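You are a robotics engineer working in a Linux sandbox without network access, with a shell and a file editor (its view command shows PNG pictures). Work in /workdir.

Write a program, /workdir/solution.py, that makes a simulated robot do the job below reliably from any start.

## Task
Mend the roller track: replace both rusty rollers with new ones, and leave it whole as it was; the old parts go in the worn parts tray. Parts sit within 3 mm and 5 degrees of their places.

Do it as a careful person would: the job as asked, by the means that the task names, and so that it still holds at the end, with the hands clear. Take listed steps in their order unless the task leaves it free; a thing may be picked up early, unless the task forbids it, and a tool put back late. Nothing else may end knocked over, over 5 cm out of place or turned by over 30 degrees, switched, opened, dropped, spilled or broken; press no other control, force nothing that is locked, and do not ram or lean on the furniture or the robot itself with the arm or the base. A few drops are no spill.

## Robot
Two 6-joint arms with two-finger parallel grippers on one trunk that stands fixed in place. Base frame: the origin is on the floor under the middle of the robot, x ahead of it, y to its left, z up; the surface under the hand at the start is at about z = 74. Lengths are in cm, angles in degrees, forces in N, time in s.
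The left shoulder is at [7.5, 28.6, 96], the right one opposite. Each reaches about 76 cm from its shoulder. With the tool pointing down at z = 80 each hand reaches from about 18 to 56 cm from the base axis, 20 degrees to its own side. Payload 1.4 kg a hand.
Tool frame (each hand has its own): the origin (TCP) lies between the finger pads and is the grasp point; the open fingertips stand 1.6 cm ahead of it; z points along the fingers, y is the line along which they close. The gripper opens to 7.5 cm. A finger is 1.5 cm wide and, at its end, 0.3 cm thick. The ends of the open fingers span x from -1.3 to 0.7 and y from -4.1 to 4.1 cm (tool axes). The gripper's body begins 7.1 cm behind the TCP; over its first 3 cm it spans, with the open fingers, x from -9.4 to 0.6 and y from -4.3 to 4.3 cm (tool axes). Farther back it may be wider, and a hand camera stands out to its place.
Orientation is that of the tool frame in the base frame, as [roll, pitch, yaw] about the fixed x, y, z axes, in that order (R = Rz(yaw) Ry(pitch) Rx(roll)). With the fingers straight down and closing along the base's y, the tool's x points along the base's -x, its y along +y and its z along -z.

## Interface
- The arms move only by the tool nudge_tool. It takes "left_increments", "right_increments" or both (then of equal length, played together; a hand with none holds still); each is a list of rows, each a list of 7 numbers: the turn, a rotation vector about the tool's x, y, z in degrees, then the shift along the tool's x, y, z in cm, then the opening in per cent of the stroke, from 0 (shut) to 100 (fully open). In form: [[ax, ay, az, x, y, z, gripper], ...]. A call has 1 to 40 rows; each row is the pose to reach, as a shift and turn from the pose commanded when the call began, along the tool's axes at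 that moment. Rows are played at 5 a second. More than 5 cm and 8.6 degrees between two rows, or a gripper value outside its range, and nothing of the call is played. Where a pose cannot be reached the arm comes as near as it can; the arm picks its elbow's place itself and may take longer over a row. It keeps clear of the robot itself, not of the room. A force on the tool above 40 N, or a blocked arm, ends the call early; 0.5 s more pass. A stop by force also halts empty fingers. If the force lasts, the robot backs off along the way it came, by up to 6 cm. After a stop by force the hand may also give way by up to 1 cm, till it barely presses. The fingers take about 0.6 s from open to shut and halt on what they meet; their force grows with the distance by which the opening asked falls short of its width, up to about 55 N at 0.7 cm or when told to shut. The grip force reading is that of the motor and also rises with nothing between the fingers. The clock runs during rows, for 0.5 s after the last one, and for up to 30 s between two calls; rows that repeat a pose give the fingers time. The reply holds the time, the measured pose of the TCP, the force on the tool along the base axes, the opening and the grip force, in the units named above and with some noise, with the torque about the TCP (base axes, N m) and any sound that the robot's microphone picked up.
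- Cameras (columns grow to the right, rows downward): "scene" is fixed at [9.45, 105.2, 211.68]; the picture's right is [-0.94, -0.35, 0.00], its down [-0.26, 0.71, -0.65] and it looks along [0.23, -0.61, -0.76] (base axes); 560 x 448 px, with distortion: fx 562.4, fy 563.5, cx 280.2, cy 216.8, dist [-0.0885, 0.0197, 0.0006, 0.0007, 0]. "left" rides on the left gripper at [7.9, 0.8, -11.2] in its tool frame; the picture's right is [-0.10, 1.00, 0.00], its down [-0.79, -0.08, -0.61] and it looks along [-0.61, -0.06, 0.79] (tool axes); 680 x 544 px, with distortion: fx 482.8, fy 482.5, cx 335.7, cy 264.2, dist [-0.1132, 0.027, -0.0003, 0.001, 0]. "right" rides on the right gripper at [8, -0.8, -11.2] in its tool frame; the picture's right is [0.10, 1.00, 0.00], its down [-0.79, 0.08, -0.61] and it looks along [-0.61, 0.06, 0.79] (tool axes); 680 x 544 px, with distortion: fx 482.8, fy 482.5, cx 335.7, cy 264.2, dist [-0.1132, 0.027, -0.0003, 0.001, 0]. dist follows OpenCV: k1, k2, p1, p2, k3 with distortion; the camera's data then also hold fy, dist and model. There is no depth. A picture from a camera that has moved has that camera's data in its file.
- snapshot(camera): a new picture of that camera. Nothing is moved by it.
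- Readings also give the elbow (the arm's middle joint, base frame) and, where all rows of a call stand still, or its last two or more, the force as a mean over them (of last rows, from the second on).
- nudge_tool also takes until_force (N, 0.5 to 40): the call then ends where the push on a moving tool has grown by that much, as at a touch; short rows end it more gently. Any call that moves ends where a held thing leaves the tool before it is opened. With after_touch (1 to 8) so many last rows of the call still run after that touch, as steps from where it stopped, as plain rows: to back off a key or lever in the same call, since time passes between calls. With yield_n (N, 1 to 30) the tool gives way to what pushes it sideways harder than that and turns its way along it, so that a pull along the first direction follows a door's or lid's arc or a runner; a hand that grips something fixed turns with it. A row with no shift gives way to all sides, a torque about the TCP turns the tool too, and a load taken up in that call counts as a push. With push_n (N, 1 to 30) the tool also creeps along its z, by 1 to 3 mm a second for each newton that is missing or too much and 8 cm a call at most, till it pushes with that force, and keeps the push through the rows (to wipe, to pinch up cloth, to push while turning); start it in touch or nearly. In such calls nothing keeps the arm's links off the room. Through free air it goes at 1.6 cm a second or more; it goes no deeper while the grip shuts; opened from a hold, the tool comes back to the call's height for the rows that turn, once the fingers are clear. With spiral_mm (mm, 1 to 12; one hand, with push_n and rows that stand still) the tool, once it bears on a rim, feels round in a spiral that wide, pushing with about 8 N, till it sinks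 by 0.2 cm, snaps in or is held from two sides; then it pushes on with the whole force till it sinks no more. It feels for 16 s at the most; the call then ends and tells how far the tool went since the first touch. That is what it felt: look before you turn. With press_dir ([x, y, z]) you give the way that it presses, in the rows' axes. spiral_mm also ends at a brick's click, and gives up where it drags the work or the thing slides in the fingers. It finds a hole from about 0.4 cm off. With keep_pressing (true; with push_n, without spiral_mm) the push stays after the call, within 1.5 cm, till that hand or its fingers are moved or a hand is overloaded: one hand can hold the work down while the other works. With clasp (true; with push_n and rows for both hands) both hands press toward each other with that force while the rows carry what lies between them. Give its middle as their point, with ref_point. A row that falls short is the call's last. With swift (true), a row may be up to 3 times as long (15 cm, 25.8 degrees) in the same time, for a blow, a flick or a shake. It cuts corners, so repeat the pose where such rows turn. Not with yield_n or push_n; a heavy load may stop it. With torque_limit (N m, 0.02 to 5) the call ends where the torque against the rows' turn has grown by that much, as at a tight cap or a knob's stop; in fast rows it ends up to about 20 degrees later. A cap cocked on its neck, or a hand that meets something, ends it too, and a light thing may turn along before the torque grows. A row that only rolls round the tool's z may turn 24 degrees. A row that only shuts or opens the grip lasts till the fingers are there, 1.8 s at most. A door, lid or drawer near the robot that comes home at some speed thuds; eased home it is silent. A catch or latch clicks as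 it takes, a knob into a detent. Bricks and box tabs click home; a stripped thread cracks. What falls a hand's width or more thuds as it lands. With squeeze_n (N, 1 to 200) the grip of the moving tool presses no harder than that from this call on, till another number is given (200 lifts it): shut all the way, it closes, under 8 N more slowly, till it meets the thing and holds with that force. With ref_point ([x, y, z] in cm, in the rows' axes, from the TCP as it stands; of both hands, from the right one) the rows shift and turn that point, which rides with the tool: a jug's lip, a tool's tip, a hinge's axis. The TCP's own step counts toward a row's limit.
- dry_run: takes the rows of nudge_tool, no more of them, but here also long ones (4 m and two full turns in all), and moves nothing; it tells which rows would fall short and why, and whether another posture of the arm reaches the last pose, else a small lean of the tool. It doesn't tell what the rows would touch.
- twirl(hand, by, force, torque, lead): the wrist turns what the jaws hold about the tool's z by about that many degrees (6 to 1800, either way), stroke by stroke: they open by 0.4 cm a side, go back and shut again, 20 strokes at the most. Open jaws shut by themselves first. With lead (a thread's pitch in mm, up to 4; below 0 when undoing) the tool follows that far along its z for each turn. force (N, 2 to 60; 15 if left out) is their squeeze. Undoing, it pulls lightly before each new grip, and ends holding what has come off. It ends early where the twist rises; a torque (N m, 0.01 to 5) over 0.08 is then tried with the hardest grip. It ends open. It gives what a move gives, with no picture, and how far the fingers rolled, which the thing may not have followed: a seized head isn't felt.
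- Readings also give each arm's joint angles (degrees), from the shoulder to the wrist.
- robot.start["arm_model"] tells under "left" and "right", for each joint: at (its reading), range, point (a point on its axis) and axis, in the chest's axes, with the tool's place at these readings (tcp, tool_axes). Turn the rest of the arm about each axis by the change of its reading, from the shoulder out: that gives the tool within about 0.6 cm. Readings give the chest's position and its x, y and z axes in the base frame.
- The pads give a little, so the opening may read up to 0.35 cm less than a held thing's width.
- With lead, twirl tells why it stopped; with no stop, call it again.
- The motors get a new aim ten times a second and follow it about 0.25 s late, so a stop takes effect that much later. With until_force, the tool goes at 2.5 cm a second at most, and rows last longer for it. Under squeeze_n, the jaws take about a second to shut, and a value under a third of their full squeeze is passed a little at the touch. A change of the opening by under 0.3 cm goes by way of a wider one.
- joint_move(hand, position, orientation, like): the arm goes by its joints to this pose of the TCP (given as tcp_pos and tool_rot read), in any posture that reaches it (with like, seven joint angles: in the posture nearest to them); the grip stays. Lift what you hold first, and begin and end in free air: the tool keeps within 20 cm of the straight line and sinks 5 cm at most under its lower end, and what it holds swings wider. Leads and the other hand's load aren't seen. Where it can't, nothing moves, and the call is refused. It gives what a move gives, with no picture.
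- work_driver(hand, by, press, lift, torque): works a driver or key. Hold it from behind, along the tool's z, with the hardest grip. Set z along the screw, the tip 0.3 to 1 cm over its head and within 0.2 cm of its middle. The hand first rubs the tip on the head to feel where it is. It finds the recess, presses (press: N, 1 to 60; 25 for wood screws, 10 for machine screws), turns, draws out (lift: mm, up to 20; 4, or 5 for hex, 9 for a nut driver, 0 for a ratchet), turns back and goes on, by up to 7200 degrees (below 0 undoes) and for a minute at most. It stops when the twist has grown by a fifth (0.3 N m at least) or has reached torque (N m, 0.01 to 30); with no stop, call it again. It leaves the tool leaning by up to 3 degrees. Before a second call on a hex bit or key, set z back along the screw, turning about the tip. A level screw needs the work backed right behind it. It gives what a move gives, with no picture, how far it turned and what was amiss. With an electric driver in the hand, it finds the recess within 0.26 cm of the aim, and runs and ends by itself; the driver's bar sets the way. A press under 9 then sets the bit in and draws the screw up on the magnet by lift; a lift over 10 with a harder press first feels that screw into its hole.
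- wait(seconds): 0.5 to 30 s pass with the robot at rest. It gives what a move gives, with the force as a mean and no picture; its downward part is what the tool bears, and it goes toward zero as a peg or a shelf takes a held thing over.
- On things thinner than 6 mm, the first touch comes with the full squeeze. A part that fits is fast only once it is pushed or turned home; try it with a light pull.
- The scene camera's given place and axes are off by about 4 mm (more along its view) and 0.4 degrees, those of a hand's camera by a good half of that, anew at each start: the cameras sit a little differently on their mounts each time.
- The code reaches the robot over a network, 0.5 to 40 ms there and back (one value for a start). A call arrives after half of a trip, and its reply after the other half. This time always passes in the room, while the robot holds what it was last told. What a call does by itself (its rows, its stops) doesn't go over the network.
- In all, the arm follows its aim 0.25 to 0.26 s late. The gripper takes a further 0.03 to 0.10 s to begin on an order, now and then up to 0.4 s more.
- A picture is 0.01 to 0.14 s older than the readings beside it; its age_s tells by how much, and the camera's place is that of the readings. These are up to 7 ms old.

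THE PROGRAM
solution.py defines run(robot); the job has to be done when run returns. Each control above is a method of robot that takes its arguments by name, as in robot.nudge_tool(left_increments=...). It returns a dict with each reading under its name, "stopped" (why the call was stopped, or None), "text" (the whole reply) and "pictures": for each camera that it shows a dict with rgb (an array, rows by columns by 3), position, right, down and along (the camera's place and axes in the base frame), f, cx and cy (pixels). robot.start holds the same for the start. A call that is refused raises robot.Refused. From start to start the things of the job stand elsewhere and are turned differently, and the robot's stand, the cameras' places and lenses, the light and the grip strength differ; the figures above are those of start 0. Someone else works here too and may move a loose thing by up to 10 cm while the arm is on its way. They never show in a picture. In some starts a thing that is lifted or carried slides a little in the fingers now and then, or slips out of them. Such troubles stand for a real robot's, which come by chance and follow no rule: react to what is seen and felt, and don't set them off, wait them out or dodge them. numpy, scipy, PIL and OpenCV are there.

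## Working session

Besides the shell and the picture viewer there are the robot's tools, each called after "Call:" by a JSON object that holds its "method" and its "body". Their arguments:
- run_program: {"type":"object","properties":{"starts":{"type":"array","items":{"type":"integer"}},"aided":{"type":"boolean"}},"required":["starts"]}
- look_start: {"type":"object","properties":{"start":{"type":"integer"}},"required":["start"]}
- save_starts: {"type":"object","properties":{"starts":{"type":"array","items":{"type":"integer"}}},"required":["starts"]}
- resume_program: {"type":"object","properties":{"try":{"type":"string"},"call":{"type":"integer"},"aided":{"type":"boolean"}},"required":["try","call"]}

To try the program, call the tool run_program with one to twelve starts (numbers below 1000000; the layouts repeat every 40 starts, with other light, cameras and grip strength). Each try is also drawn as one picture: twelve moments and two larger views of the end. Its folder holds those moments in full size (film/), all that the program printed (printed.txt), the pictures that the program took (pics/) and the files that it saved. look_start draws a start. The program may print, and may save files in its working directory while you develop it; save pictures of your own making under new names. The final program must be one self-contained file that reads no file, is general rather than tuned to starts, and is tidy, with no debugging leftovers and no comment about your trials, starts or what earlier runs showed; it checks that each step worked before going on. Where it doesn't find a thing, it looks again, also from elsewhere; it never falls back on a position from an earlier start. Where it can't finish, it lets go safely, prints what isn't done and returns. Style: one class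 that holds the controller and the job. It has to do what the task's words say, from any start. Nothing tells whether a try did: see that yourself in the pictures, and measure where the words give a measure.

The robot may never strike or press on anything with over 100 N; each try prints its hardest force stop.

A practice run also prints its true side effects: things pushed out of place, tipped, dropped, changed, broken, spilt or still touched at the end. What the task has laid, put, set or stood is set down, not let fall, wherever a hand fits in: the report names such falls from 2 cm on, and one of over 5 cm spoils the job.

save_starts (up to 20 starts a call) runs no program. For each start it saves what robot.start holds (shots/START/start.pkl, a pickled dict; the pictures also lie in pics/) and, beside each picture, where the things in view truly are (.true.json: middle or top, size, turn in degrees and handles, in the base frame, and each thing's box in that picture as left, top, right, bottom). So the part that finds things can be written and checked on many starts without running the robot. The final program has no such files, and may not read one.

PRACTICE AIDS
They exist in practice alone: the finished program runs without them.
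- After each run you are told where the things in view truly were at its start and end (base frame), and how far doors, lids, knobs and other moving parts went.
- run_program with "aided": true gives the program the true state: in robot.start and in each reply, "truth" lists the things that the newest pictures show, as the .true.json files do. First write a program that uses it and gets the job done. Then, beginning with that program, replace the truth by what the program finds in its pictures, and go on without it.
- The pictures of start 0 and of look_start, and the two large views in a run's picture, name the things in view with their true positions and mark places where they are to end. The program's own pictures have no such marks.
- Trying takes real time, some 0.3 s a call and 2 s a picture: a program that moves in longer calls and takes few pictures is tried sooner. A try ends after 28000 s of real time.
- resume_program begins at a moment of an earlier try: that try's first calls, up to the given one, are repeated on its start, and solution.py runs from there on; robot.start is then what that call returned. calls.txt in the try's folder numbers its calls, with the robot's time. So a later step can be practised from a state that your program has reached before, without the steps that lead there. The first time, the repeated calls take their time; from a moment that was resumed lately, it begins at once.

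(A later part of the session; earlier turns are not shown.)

```bash
cd /workdir/dev; wc -l p*.py ../solution.py; cat mk.sh; cat p0_dev.py; cat p1_geom.py
```

```text
    21 p0_dev.py
   315 p1_geom.py
   304 p1_old.py
   224 p2_old.py
   268 p2_vis.py
   786 p3_009.py
   793 p3_010.py
   170 p3_core.py
   808 p3_job.py
   724 p3_old.py
  1412 ../solution.py
  5825 total
cd /workdir/dev; cat p1_geom.py p2_vis.py p0_dev.py p3_job.py $@ > ../solution.py; python3 -c "
import sys;sys.path.insert(0,'/workdir');import solution"
import pickle, sys, copy  # DEV
np.set_printoptions(precision=2, suppress=True, linewidth=250)  # DEV
shown = []  # DEV
def log(*a):  # DEV
    with open('dev.txt', 'a') as f: print(*a, file=f)  # DEV
def draw(v):  # DEV
    im = (255 * (v.rgb / 255) ** .8).astype(np.uint8)[:, :, ::-1].copy()  # DEV
    cv2.drawContours(im, cv2.findContours(1 - v.free, cv2.RETR_LIST, cv2.CHAIN_APPROX_SIMPLE)[0], -1, (255, 0, 255), 1)  # DEV
    for px, good in getattr(v, 'marks', []):  # DEV
        for p, g in zip(px, good): cv2.circle(im, tuple(int(t) for t in p * 16), 18, (0, 255, 0) if g else (0, 0, 255), -1, cv2.LINE_AA, 4)  # DEV
    return im  # DEV
class Recorder:  # DEV
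    def __init__(s, robot): s.robot, s.start, s.Refused, s.calls = robot, robot.start, robot.Refused, []  # DEV
    def __getattr__(s, name):  # DEV
        def call(**kw):  # DEV
            r = getattr(s.robot, name)(**kw); s.calls.append((name, kw, r)); return r  # DEV
        return call  # DEV
    def save(s):  # DEV
        pickle.dump((s.start, s.calls), open('log.pkl', 'wb'))  # DEV
        pickle.dump([dict(v.ctx, T=v.T, free=np.packbits(v.free), clear=np.packbits(v.clear)) for v in shown], open('views.pkl', 'wb'))  # DEV
        for k, v in enumerate(shown): cv2.imwrite('v%03d.jpg' % (k + 1), draw(v))  # DEV
from types import SimpleNamespace

import cv2
import numpy as np
from scipy.spatial.transform import Rotation

X, Y, Z = np.eye(3)

# Materials and their rough colours.
BENCH, TEAL, RUST, WOOD, RED, BLUE, BLACK, STEEL, GREY = range(9)
PAINT = np.array([[85, 105, 135], [80, 195, 190], [135, 78, 52], [185, 150, 105], [195, 65, 60],
                  [20, 45, 105], [38, 38, 42], [170, 178, 190], [150, 160, 170]], float)

# How well each material (row) goes with the label that a pixel gets by its colour (column).
LIKENESS = np.array([[1, 0.5, 0.3, 0.6, 0.5, 0.5], [0.04, 1, 0, 0, 0, 0], [0.1, 0, 1, 0.3, 0.3, 0],
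                     [0.04, 0, 0.1, 1, 0, 0], [0.04, 0, 0.2, 0, 1, 0], [0.04, 0, 0, 0, 0, 1],
                     [1, 0.6, 0.3, 0.3, 0.3, 0.15], [1, 0.15, 0.1, 0.3, 0.1, 0.1], [1, 0.15, 0.1, 0.15, 0.1, 0.1]])

# Sizes in cm. The track's frame: x along it to the robot's right, y away from the robot, z up.
BENCH_Z = 74.0
SPACING = 6.6
BAR_IN, BAR_OUT, BAR_TOP = 7.82, 9.9, 4.62
RAIL_Y, RAIL_Z = 8.83, 5.8
RAIL_HALF = np.array([16.97, 0.93, 1.18])
PIN_X, PIN_HEIGHT = 9.9, 1.38
RADIUS, BODY, AXLE, AXLE_Z = 2.0, 7.2, 9.1, 3.8
NEAR, FAR = -1, 1
TRAY_HALF, TRAY_RIM, TRAY_FLOOR = np.array([12.0, 8.5]), 4.0, 0.4

# The arms: degrees that each joint gives per N cm, and the tool's height for crossing the bench.
SOFTNESS = np.array([0.0072, 0.0072, 0.0072, 0.058, 0.058, 0.058])
CROSSING_Z = BENCH_Z + 11.5
MOST_TROUBLES = 10

# The robot's own body, which the hands keep clear of: its deck's front and top, and its shoulders' radius and top.
DECK_X, DECK_Z, SHOULDER_RADIUS, SHOULDER_Z = 15.8, 85.6, 8.0, 100.0

# Ways to hold a part, the best first: the TCP's place along and above the part's middle, and the fingers' lean.
RAIL_GRIPS = [(3.7, 0.9, lean) for lean in (20, 14, 26, 8, 0)]
ROLLER_GRIPS = [(0, 0.3, lean) for lean in (30, 25, 35, 20, 12)] + [(2, 0.3, 35)]

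# The cells of maps of the bench.
CELL = 0.5
GRID = np.dstack(np.broadcast_arrays(*np.ogrid[10:85:CELL, -75:70:CELL], BENCH_Z))
IN_REACH = np.hypot(GRID[..., 0] - 6, np.abs(GRID[..., 1]) - 30) < 64

# A finger's outline as the hand camera sees it: tool x, distance out from the pad, tool z.
FINGER = np.array([[-4.25, 0, -3.45], [-0.55, 0, 1.7], [0.8, 0, 1.4], [0.8, 0.18, 1.2], [0.8, 0.61, -1.35],
                   [0.8, 2.18, -5.1], [0.8, 2.35, -5.6], [0.8, 2.35, -6.4], [-3.0, 2.3, -6.6], [-5.5, 0, -6.6]])


# ---------------------------------------------------------------- poses and kinematics

def unit(v):
    return v / (np.linalg.norm(v, axis=-1, keepdims=True) + 1e-12)


def pose(p=(0, 0, 0), R=None):
    T = np.eye(4)
    T[:3, 3] = p
    if R is not None:
        T[:3, :3] = R
    return T


def turn(axis, degrees):
    return cv2.Rodrigues(np.asarray(axis, float) * np.radians(degrees))[0]


def rotation(axes):
    """The rotation whose columns are nearest to these three axes."""
    return Rotation.from_matrix(np.transpose(axes)).as_matrix()


def angles(R):
    """The rotation vector of R in degrees."""
    return np.degrees(Rotation.from_matrix(R).as_rotvec())


def inverse(T):
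    return pose(-T[:3, :3].T @ T[:3, 3], T[:3, :3].T)


def apply(T, points):
    return np.asarray(points, float) @ T[:3, :3].T + T[:3, 3]


def shifted(T, by):
    return pose(T[:3, 3] + by, T[:3, :3])


def nudged(T, d):
    """T moved by d: a shift (cm) and a turn (degrees) about its own origin, both in outer axes."""
    return pose(T[:3, 3] + d[:3], turn(d[3:], 1) @ T[:3, :3])


def gap(T, target):
    """The d for which nudged(T, d) is target."""
    return np.r_[target[:3, 3] - T[:3, 3], angles(target[:3, :3] @ T[:3, :3].T)]


def heading(v):
    return np.degrees(np.arctan2(v[1], v[0]))


def flat(x, y, z, yaw):
    return pose((x, y, z), turn(Z, yaw))


def upright(T):
    """T rolled about its x axis till its y axis is level."""
    y = unit(np.cross(Z, T[:3, 0]))
    return pose(T[:3, 3], np.c_[T[:3, 0], y, np.cross(T[:3, 0], y)])


def facing(T, direction):
    """T, or T turned half round about its z axis, whichever has its x axis along the direction."""
    return T if T[:3, 0] @ direction >= 0 else T @ flat(0, 0, 0, 180)


def apart(a, b):
    return np.linalg.norm(np.subtract(a[:2], b[:2]))


def between(poses, step, swing):
    """The poses of a path after its first, at most step cm and swing degrees apart."""
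    out = []
    for a, b in zip(poses, poses[1:]):
        d = gap(a, b)
        n = int(np.ceil(max(np.linalg.norm(d[:3]) / step, np.linalg.norm(d[3:]) / swing, 1)))
        out += [nudged(a, d * k / n) for k in range(1, n + 1)]
    return out


def forward(arm, q):
    """The tool's pose at joint angles q, and its Jacobian per degree."""
    T, points, axes = np.eye(4), [], []
    for point, axis, angle in zip(arm.points, arm.axes, q - arm.at):
        points.append(apply(T, point))
        axes.append(T[:3, :3] @ axis)
        R = turn(axis, angle)
        T = T @ pose(point - R @ point, R)
    T = T @ arm.home
    return T, np.vstack([np.radians(np.cross(axes, T[:3, 3] - points)).T, np.transpose(axes)])


def solve(arm, target, q, margin=1.0):
    """Joint angles near q for a tool pose, and by how much they miss it."""
    weight = np.array([1, 1, 1, 0.3, 0.3, 0.3])
    last = np.inf
    for _ in range(40):
        T, J = forward(arm, q)
        error = gap(T, target) * weight
        miss = np.linalg.norm(error)
        if miss < 0.003 or abs(last - miss) < 0.002 * miss:
            break
        J, last = J * weight[:, None], miss
        dq = np.linalg.solve(J.T @ J + 3e-4 * np.eye(6), J.T @ error)
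        q = np.clip(q + dq / max(1, np.abs(dq).max() / 20), arm.low + margin, arm.high - margin)
    return q, miss


# ---------------------------------------------------------------- solid models

def prism(outline, y0, y1, paint):
    """A convex outline in (x, z), counter-clockwise, drawn out along y."""
    a = np.array([[x, y0, z] for x, z in outline], float)
    b = a + Y * (y1 - y0)
    a1, b1 = np.roll(a, -1, 0), np.roll(b, -1, 0)
    normals = np.vstack([unit(np.cross(Y, a1 - a)), -Y, Y])
    planes = np.c_[normals, (normals * np.vstack([a, a[0], b[0]])).sum(1)]
    edges = np.concatenate([np.stack(ends, 1) for ends in ((a, a1), (b, b1), (a, b))])
    return dict(planes=planes, edges=edges, paint=paint)


def box(x0, x1, y0, y1, z0, z1, paint):
    return prism([(x0, z0), (x1, z0), (x1, z1), (x0, z1)], y0, y1, paint)


def rod(a, b, radius, paint, **extra):
    return dict(ends=np.array([a, b], float), radius=radius, paint=paint, **extra)


def placed(solids, T):
    out = []
    for solid in solids:
        if 'planes' in solid:
            normals = solid['planes'][:, :3] @ T[:3, :3].T
            planes = np.c_[normals, solid['planes'][:, 3] + normals @ T[:3, 3]]
            out.append(dict(solid, planes=planes, edges=apply(T, solid['edges'])))
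        else:
            out.append(dict(solid, ends=apply(T, solid['ends'])))
    return out


def rail_model():
    x, y, z = RAIL_HALF
    holes = [rod((at, 0, z - 0.01), (at, 0, z + 0.01), 0.365, BLACK, rims=[1]) for at in (-PIN_X, PIN_X)]
    return [box(-x, x, -y, y, -z, z, TEAL)] + holes


def roller_model(paint):
    caps = [rod(s * BODY * X, s * 7.35 * X, 1.95, BLACK) for s in (-1, 1)]
    return [rod(-BODY * X, BODY * X, RADIUS, paint), *caps, rod(-7.7 * X, 7.7 * X, 0.85, BLACK, mute=True),
            rod(-AXLE * X, AXLE * X, 0.4, STEEL, mute=True)]


def frame_model():
    """The two side bars, each a sill with blocks between its chamfered slots."""
    solids = []
    for y0, y1 in ((-BAR_OUT, -BAR_IN), (BAR_IN, BAR_OUT)):
        solids.append(box(-17, 17, y0, y1, 0, 3.4, GREY))
        for k in range(-3, 3):
            a, b = k * SPACING, (k + 1) * SPACING
            left = [(a + 0.65, BAR_TOP), (a + 0.44, 4.4), (a + 0.44, 3.4)] if k > -3 else [(-17, BAR_TOP), (-17, 3.4)]
            right = [(b - 0.44, 3.4), (b - 0.44, 4.4), (b - 0.65, BAR_TOP)] if k < 2 else [(17, 3.4), (17, BAR_TOP)]
            solids.append(prism(left + right, y0, y1, GREY))
    return solids


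def track_model(slots, sides):
    solids = frame_model()
    for side in sides:
        solids += placed(rail_model(), rail_pose(side))
    for slot, paint in enumerate(slots):
        if paint is not None:
            solids += placed(roller_model(paint), slot_pose(slot))
    return solids


def rail_pose(side=NEAR, height=0.0):
    return pose((0, side * RAIL_Y, RAIL_Z + height))


def slot_pose(slot, tip_y=AXLE, tip_z=AXLE_Z, tilt=0.0, aside=0.0):
    """A roller in the track's frame, given by its far tip and by how far its near end is raised."""
    R = turn(X, -tilt) @ turn(Z, -90)
    return pose(np.array([(slot - 2) * SPACING + aside, tip_y, tip_z]) + AXLE * R[:, 0], R)


def grip_pose(along, height, pitch):
    """The tool in the frame of a long part: camera over its +x end, fingers leaning toward -x."""
    return pose((along, 0, height), turn(X, 180) @ turn(Y, -pitch))


def make_part(paint, T, seat=None):
    """A rail or a roller at T; seat is its pose in the track's frame if it sits there."""
    rail = paint == TEAL
    return SimpleNamespace(paint=paint, T=T, seat=seat, model=rail_model() if rail else roller_model(paint),
                           width=1.86 if rail else 3.95, reach=RAIL_HALF[0] if rail else AXLE,
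                           weight=2.0 if rail else 2.5, grip=None, slot=None, aside=False, setbacks=0)


def cast(solids, eye, rays):
    """The first solid on each ray: its distance, its paint and the upward part of its normal."""
    rows = np.arange(len(rays))
    distance, paint, up = np.full(len(rays), 1e4), np.full(len(rays), BENCH), np.ones(len(rays))
    for solid in solids:
        if 'planes' in solid:
            normals, offsets = solid['planes'][:, :3], solid['planes'][:, 3]
        else:
            a, b = solid['ends']
            axis = unit(b - a)
            normals, offsets = np.array([-axis, axis]), np.array([-axis @ a, axis @ b])
        slope = rays @ normals.T + 1e-12
        t = (offsets - normals @ eye) / slope
        entries = np.where(slope < 0, t, -1e4)
        face = entries.argmax(1)
        enter, leave, rise = entries[rows, face], np.where(slope > 0, t, 1e4).min(1), normals[face, 2]
        if 'ends' in solid:
            o = eye - a - axis * ((eye - a) @ axis)
            r = rays - np.outer(rays @ axis, axis)
            rr, ro = (r * r).sum(1) + 1e-12, r @ o
            square = ro ** 2 - rr * (o @ o - solid['radius'] ** 2)
            root = np.sqrt(np.maximum(square, 0))
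            t0, t1 = (-ro - root) / rr, np.where(square > 0, (-ro + root) / rr, -1e4)
            rise = np.where(t0 > enter, (o[2] + t0 * r[:, 2]) / solid['radius'], rise)
            enter, leave = np.maximum(enter, t0), np.minimum(leave, t1)
        hit = (enter < leave) & (enter > 0) & (enter < distance)
        distance[hit], paint[hit], up[hit] = enter[hit], solid['paint'], rise[hit]
    return distance, paint, up


def along_lines(lines, step):
    """Evenly spaced points on line segments, as rows of point and direction."""
    rows = [np.zeros((0, 6))]
    for a, b in lines:
        length = np.linalg.norm(b - a)
        if length > 0.6:
            n = int(np.ceil(length / step)) + (length < 3)
            rows.append(np.c_[a + np.outer((np.arange(n) + 0.5) / n, b - a), np.tile(unit(b - a), (n, 1))])
    return np.vstack(rows)


def outline(solids, eye, step):
    """Points on the solids' edges and silhouettes, as rows of point and direction."""
    rows = []
    for solid in solids:
        if solid.get('mute'):
            continue
        if 'planes' in solid:
            rows.append(along_lines(solid['edges'], step))
            continue
        ends, radius = solid['ends'], solid['radius']
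        axis = unit(ends[1] - ends[0])
        o = eye - ends[0] - axis * ((eye - ends[0]) @ axis)
        e1, e2 = unit(o), unit(np.cross(axis, o))
        c = min(radius / np.linalg.norm(o), 1)
        rows.append(along_lines([ends + radius * (c * e1 + s * np.sqrt(1 - c * c) * e2) for s in (-1, 1)], step))
        w = np.linspace(0, 2 * np.pi, max(12, int(12 * radius / step)), endpoint=False)[:, None]
        for end in ends[solid.get('rims', [0, 1])]:
            rows.append(np.c_[end + radius * (np.cos(w) * e1 + np.sin(w) * e2), np.cos(w) * e2 - np.sin(w) * e1])
    return np.vstack(rows)
```

```bash
cd /workdir/dev; cat p2_vis.py
```

```text
# ---------------------------------------------------------------- pictures

def make_view(picture):
    """A picture with its camera, a material label for each pixel and a mask of usable pixels."""
    rgb = picture['rgb'].astype(np.float32)
    log = np.log(cv2.GaussianBlur(rgb, (0, 0), 1.0) + 8)
    red, blue = log[..., 0] - log[..., 1], log[..., 2] - log[..., 1]
    warm = (blue < -0.12) & (blue > -0.52) & (red > 0.07)
    label = np.zeros(red.shape, np.uint8)
    label[(red < -0.42) & (np.abs(blue) < 0.21)] = TEAL
    label[warm] = WOOD
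    label[warm & (red > 0.12 - 0.55 * blue)] = RUST
    label[(red > 0.5 - 1.2 * blue) & (red > 0.5)] = RED
    label[(blue > 0.42) & (red < -0.2)] = BLUE
    light = log.mean(2)
    bench = (label == BENCH) & (blue - red > 0.26) & (blue > 0.08)
    bright = light > (np.median(light[bench]) if bench.any() else 0) + 0.25
    steel = (label == BENCH) & bright & (blue > -0.12) & (red > -0.2)
    free = np.zeros_like(label)
    free[4:-4, 4:-4] = 1
    K = np.array([[picture['f'], 0, picture['cx']], [0, picture.get('fy', picture['f']), picture['cy']], [0, 0, 1]])
    return SimpleNamespace(rgb=rgb, label=label, bench=bench & ~steel, steel=steel, free=free,
                           clear=free, K=K, dist=np.array(picture.get('dist', np.zeros(5)), float),
                           T=pose(picture['position'], rotation([picture[key] for key in ('right', 'down', 'along')])))


def project(view, points):
    local = apply(inverse(view.T), points)
    x, y = (np.clip(local[..., k] / np.maximum(local[..., 2], 1e-3), -1.3, 1.3) for k in (0, 1))
    k1, k2, p1, p2, k3 = view.dist
    r2 = x * x + y * y
    gain = 1 + r2 * (k1 + r2 * (k2 + r2 * k3))
    bent = np.stack([x * gain + 2 * p1 * x * y + p2 * (r2 + 2 * x * x),
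                     y * gain + p1 * (r2 + 2 * y * y) + 2 * p2 * x * y], -1)
    return bent * np.diag(view.K)[:2] + view.K[:2, 2]


def rays_of(view, pixels):
    xy = cv2.undistortPoints(np.asarray(pixels, float).reshape(-1, 1, 2), view.K, view.dist)[:, 0]
    return unit(np.c_[xy, np.ones(len(xy))]) @ view.T[:3, :3].T


def sample(image, pixels):
    ij = np.clip(np.rint(pixels), 0, [image.shape[1] - 1, image.shape[0] - 1]).astype(int)
    return image[ij[..., 1], ij[..., 0]]


def gripper_outline(side, opening):
    """Polygons in the tool's frame that cover the gripper in its camera's picture."""
    half = opening / 2
    fingers = [(FINGER + Y * half) * [1, s, 1] for s in (-1, 1)]
    rack = [[0.8, -half - 2.2, -6.37], [0.8, 3.45 - half, -6.37], [0.8, 3.5 - half, -9], [-1, -half - 2.4, -9]]
    body = [[0.8, -3.85, -7.4], [0.8, 3.3, -7.4], [0.8, 3.7, -9], [0.8, -3.9, -9]]
    return [np.array(polygon) * [1, -side, 1] for polygon in fingers + [rack, body]]


def in_picture(view, rows):
    """Edge points that fall on usable pixels, with the pixel and the direction across the edge."""
    pixels = project(view, rows[:, :3])
    along = project(view, rows[:, :3] + 0.01 * rows[:, 3:]) - pixels
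    keep = (sample(view.free, pixels) > 0) & (np.linalg.norm(along, axis=1) > 0.012)
    return rows[keep, :3], pixels[keep], unit(along[keep])[:, ::-1] * [1, -1]


def expected_edges(view, solids, others, step):
    """The solids' visible edge points, with the paints on their two sides and the change of colour."""
    eye, scene = view.T[:3, 3], solids + others
    points, pixels, across = in_picture(view, outline(solids, eye, step))
    if len(points) == 0:
        return points, across, None, None
    depth = np.linalg.norm(points - eye, axis=1)
    sides = [cast(scene, eye, rays_of(view, pixels + s * across)) for s in (-1.5, 1.5)]
    colours = [PAINT[paint] * np.where(np.isin(paint, (STEEL, RED, RUST)), 1, 0.5 + 0.5 * np.clip(up, 0, 1))[:, None]
               for _, paint, up in sides]
    change = colours[1] - colours[0]
    keep = ((cast(scene, eye, unit(points - eye))[0] > depth - 0.12) & (np.linalg.norm(change, axis=1) > 22)
            & (np.minimum(sides[0][0], sides[1][0]) > 0.88 * depth))
    return points[keep], across[keep], change[keep], np.c_[sides[0][1], sides[1][1]][keep]


def seen_edges(view, pixels, across, change, paints, reach):
    """For each expected edge point, the offsets (px) and scores of the likeliest edges across it."""
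    steps = np.arange(-reach - 4, reach + 5)
    line = pixels[:, None] + steps[None, :, None] * across[:, None]
    profile = sum(cv2.remap(view.rgb, (line + k * (across[:, ::-1] * [1, -1])[:, None]).astype(np.float32), None,
                            cv2.INTER_LINEAR, borderMode=cv2.BORDER_REPLICATE) for k in (-1.5, 0, 1.5)) / 3
    slope = cv2.filter2D(profile, -1, np.array([[-1, -2, 0, 2, 1]], np.float32) / 8)
    size, light = np.linalg.norm(slope, axis=2), profile.mean(2) + 5
    label, free = sample(view.label, line), sample(view.free, line)

    def at(values, k=0):
        return values[:, 4 + k:len(steps) - 4 + k]

    agreement = (at(slope) * unit(change)[:, None]).sum(2) / (at(size) + 1e-6)
    shiny = np.zeros(len(pixels)) if paints is None else (paints == STEEL).any(1) & np.isin(paints, (STEEL, BENCH)).all(1)
    score = np.clip((at(size) - 1.5) / 6, 0, 1) * np.clip(2 * agreement + 0.2, 0.6 * shiny[:, None], 1)
    score *= (at(size) >= at(size, -1)) & (at(size) > at(size, 1)) & (at(free, -2) & at(free, 2) > 0)
    if paints is not None:
        score *= LIKENESS[paints[:, :1], at(label, -3)] * LIKENESS[paints[:, 1:], at(label, 3)]
        score *= np.where((at(label, -3) == at(label, 3)) & (at(label, 3) != BENCH) & (paints == BENCH).any(1)[:, None], 0.2, 1)
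    bend = np.minimum(at(size, -1) - 2 * at(size) + at(size, 1), -1e-6)
    bloom = 0.47 * (at(light, 3) - at(light, -3)) / (at(light, 3) + at(light, -3))
    offset = steps[4:-4] + 0.5 * (at(size, -1) - at(size, 1)) / bend + bloom
    best = np.argsort(-score, axis=1)[:, :6]
    return np.take_along_axis(offset, best, 1), np.take_along_axis(score, best, 1)


def align(view, edges_at, T, spread, reach):
    """Moves a body's pose T till its edges, given by edges_at(pose, step), lie on the picture's.

    spread says how far off T may be: along (cm) and about (degrees) its own axes.
    """
    def moved(d):
        return T @ nudged(np.eye(4), d)

    prior, d = np.diag(1 / np.square(spread)), np.zeros(6)
    for r in [reach] + [r for r in (22, 12, 6, 4) if r < reach]:
        points, across, change, paints = edges_at(moved(d), 1.0 if r > 12 else 0.55)
        if len(points) < 8:
            return SimpleNamespace(T=T, d=0 * d, support=0.0, count=0, sigma=np.array(spread, float))
        pixels, local = project(view, points), apply(inverse(moved(d)), points)
        offset, score = seen_edges(view, pixels, across, change, paints, r + 2)
        J = np.stack([((project(view, apply(moved(d + 1e-3 * e), local)) - pixels) * across).sum(1) / 1e-3
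                      for e in np.eye(6)], 1)
        coarse = np.maximum(1, 14 / np.linalg.norm(points - view.T[:3, 3], axis=1))[:, None]
        offset, J, move = offset / coarse, J / coarse, np.zeros(6)
        for width in np.geomspace(r / 1.6, max(r / 6, 0.6), 8):
            belief = score * np.exp(-0.5 * ((offset - (J @ move)[:, None]) / width) ** 2)
            belief /= belief.sum(1, keepdims=True) + 0.12
            found = belief.sum(1)
            target = (belief * offset).sum(1) / (found + 1e-9)
            weight = found / (2 * max(width, 0.8)) ** 2
            normal = J.T @ (J * weight[:, None]) + prior
            move = np.linalg.solve(normal, J.T @ (weight * target) - prior @ d)
        d = d + move
    good = (found > 0.5) & (np.abs(target - J @ move) < 1.3)
    view.marks = getattr(view, 'marks', []) + [(pixels, good)]  # DEV
    return SimpleNamespace(T=moved(d), d=d, support=good.mean(), count=int(good.sum()),
                           sigma=np.sqrt(np.diag(np.linalg.inv(normal))))


def fit(view, model, T, spread, reach=30, others=()):
    """The pose near T at which a solid model matches the picture; others may hide parts of it."""
    return align(view, lambda at, step: expected_edges(view, placed(model, at), list(others), step), T, spread, reach)


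def merit(found):
    return found.support * found.count


def best_fit(view, model, T, spread, others, enough, tries=12):
    """The best of several fits, begun farther and farther from T till one has enough support."""
    best = None
    for d in np.random.default_rng(0).normal(size=(tries, 6)) * spread * np.sqrt(np.arange(tries) / 8)[:, None]:
        marks = getattr(view, 'marks', [])  # DEV
        found = fit(view, model, T @ nudged(np.eye(4), d), spread, 32, others)
        found.marks, view.marks = getattr(view, 'marks', [])[len(marks):], marks  # DEV
        if best is None or merit(found) > merit(best):
            best = found
        if best.support > enough:
            break
    view.marks = view.marks + best.marks  # DEV
    return best


def fit_gripper(view, tool, side, opening):
    """The tool's pose from the fingers' dark outline in their own camera's picture."""
    left, right, rack, body = gripper_outline(side, opening)
    lines = [(f[k], f[k + 1])[::s] for f, s in ((left, -1), (right, 1)) for k in (0, 3, 4)]
    lines += [(rack[1] + side * 2 * Y, rack[1] + side * 0.4 * Y), (body[1] + side * 3.5 * Y, body[1] + side * 1.8 * Y)]

    def edges_at(at, step):
        rows = along_lines([apply(at, line) for line in lines], step / 3)
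        points, _, across = in_picture(view, rows)
        return points, across, np.full((len(points), 3), -side * 1.0), None

    return align(view, edges_at, tool, [0.25, 0.25, 0.25, 0.2, 0.2, 0.2], 30)


def hide_gripper(view, tool, side, opening):
    mask = np.zeros_like(view.free)
    for polygon in gripper_outline(side, opening):
        ring = along_lines(zip(polygon, np.roll(polygon, -1, 0)), 0.2)[:, :3]
        for points in (polygon, ring):
            cv2.fillPoly(mask, [np.rint(project(view, apply(tool, points))).astype(np.int32)], 1)
    view.free[cv2.dilate(mask, cv2.getStructuringElement(cv2.MORPH_ELLIPSE, (7, 7))) > 0] = 0


def hide_solids(view, solids):
    points = outline(solids, view.T[:3, 3], 1.0)[:, :3]
    hull = cv2.convexHull(np.rint(project(view, points)).astype(np.int32))
    view.clear = cv2.fillConvexPoly(view.free.copy(), hull, 0)


def material(view, paint):
    return view.steel if paint == STEEL else view.label == paint


def from_above(view, mask, height):
    """A mask of the picture laid out on GRID, as if all that it shows lay at this height."""
    pixels = project(view, GRID + Z * height).astype(np.float32)
    return cv2.remap((mask * view.clear).astype(np.float32), pixels, None, cv2.INTER_LINEAR)


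def within(points, T, half):
    return (np.abs(apply(inverse(T), points)[..., :2]) <= half).all(-1)


def stamp(yaw, half, centres=((0, 0),)):
    """Like rectangles around these centres, all turned by yaw, as a kernel for maps on GRID."""
    n = int(np.linalg.norm(np.abs(centres).max(0) + half) / CELL) + 1
    cells = np.dstack(np.mgrid[-n:n + 1, -n:n + 1] * CELL) @ turn(Z, yaw)[:2, :2]
    cover = [np.clip((half - np.abs(cells - centre)) / CELL + 0.5, 0, 1).prod(2) for centre in centres]
    return np.max(cover, 0).astype(np.float32)


def share(image, kernel):
    """For each cell, the image's mean under the kernel."""
    return cv2.filter2D(image, -1, kernel / kernel.sum(), borderType=cv2.BORDER_CONSTANT)


def matches(view, layers, least, yaws=range(-180, 0, 4)):
    """Poses on the bench, best first, at which a pattern stands out in the picture.

    Each of its layers has a material, a height, and the half size and the centres of its rectangles.
    """
    scores = np.zeros((len(yaws), *GRID.shape[:2]))
    for paint, height, half, centres in layers:
        hit, seen = from_above(view, material(view, paint), height), from_above(view, view.clear, height)
        for score, yaw in zip(scores, yaws):
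            kernels = [stamp(yaw, np.add(half, more), centres) for more in (0, 0.8, 2.0)]
            core, inner, outer = (cv2.filter2D(image, -1, kernel, borderType=cv2.BORDER_CONSTANT)
                                  for image, kernel in zip((1.6 * hit - 0.6 * seen, hit, hit), kernels))
            score += core / kernels[0].sum() - (outer - inner) / (kernels[2].sum() - kernels[1].sum())
    best, way, out = IN_REACH * scores.max(0) / len(layers), scores.argmax(0), []
    while best.max() > least and len(out) < 10:
        cell = np.unravel_index(best.argmax(), best.shape)
        out.append(pose(GRID[cell], turn(Z, yaws[way[cell]])))
        view.scores = getattr(view, 'scores', []) + [best.max()]  # DEV
        best[within(GRID, out[-1], (5, 3))] = 0
    return out


def tray_pose(view, near):
    """The tray's pose that covers the most red and the least bare bench, or None; near settles what isn't seen."""
    evidence = from_above(view, view.label == RED, TRAY_RIM) - from_above(view, view.bench, TRAY_RIM)
    best, area = None, 40
    for yaw in range(0, 180, 3):
        score = cv2.filter2D(evidence, -1, stamp(yaw, TRAY_HALF), borderType=cv2.BORDER_CONSTANT) * CELL ** 2 * IN_REACH
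        if near is not None:
            score -= 0.7 * np.linalg.norm(GRID - near[:3, 3], axis=2) + 10 * abs(turn(Z, yaw)[:, 1] @ near[:3, 0])
        if score.max() > area:
            best, area = pose(GRID[np.unravel_index(score.argmax(), score.shape)], turn(Z, yaw)), score.max()
    log('  tray', len(shown), best is not None and (best[:2, 3], heading(best[:3, 0])), area)  # DEV
    return best


def slot_paints(view, track):
    """What the picture shows in each of the track's slots: RUST, STEEL or None."""
    paints = []
    for slot in range(5):
        pixels = project(view, apply(track @ slot_pose(slot), np.mgrid[-6:6:13j, -1:1:5j, 1:1:1j].reshape(3, -1).T))
        seen = sample(view.clear, pixels) > 0
        part = {paint: sample(material(view, paint), pixels)[seen].sum() / max(seen.sum(), 8) for paint in (RUST, STEEL)}
        paints.append(max(part, key=part.get) if max(part.values()) > 0.3 else None)
    return paints
```

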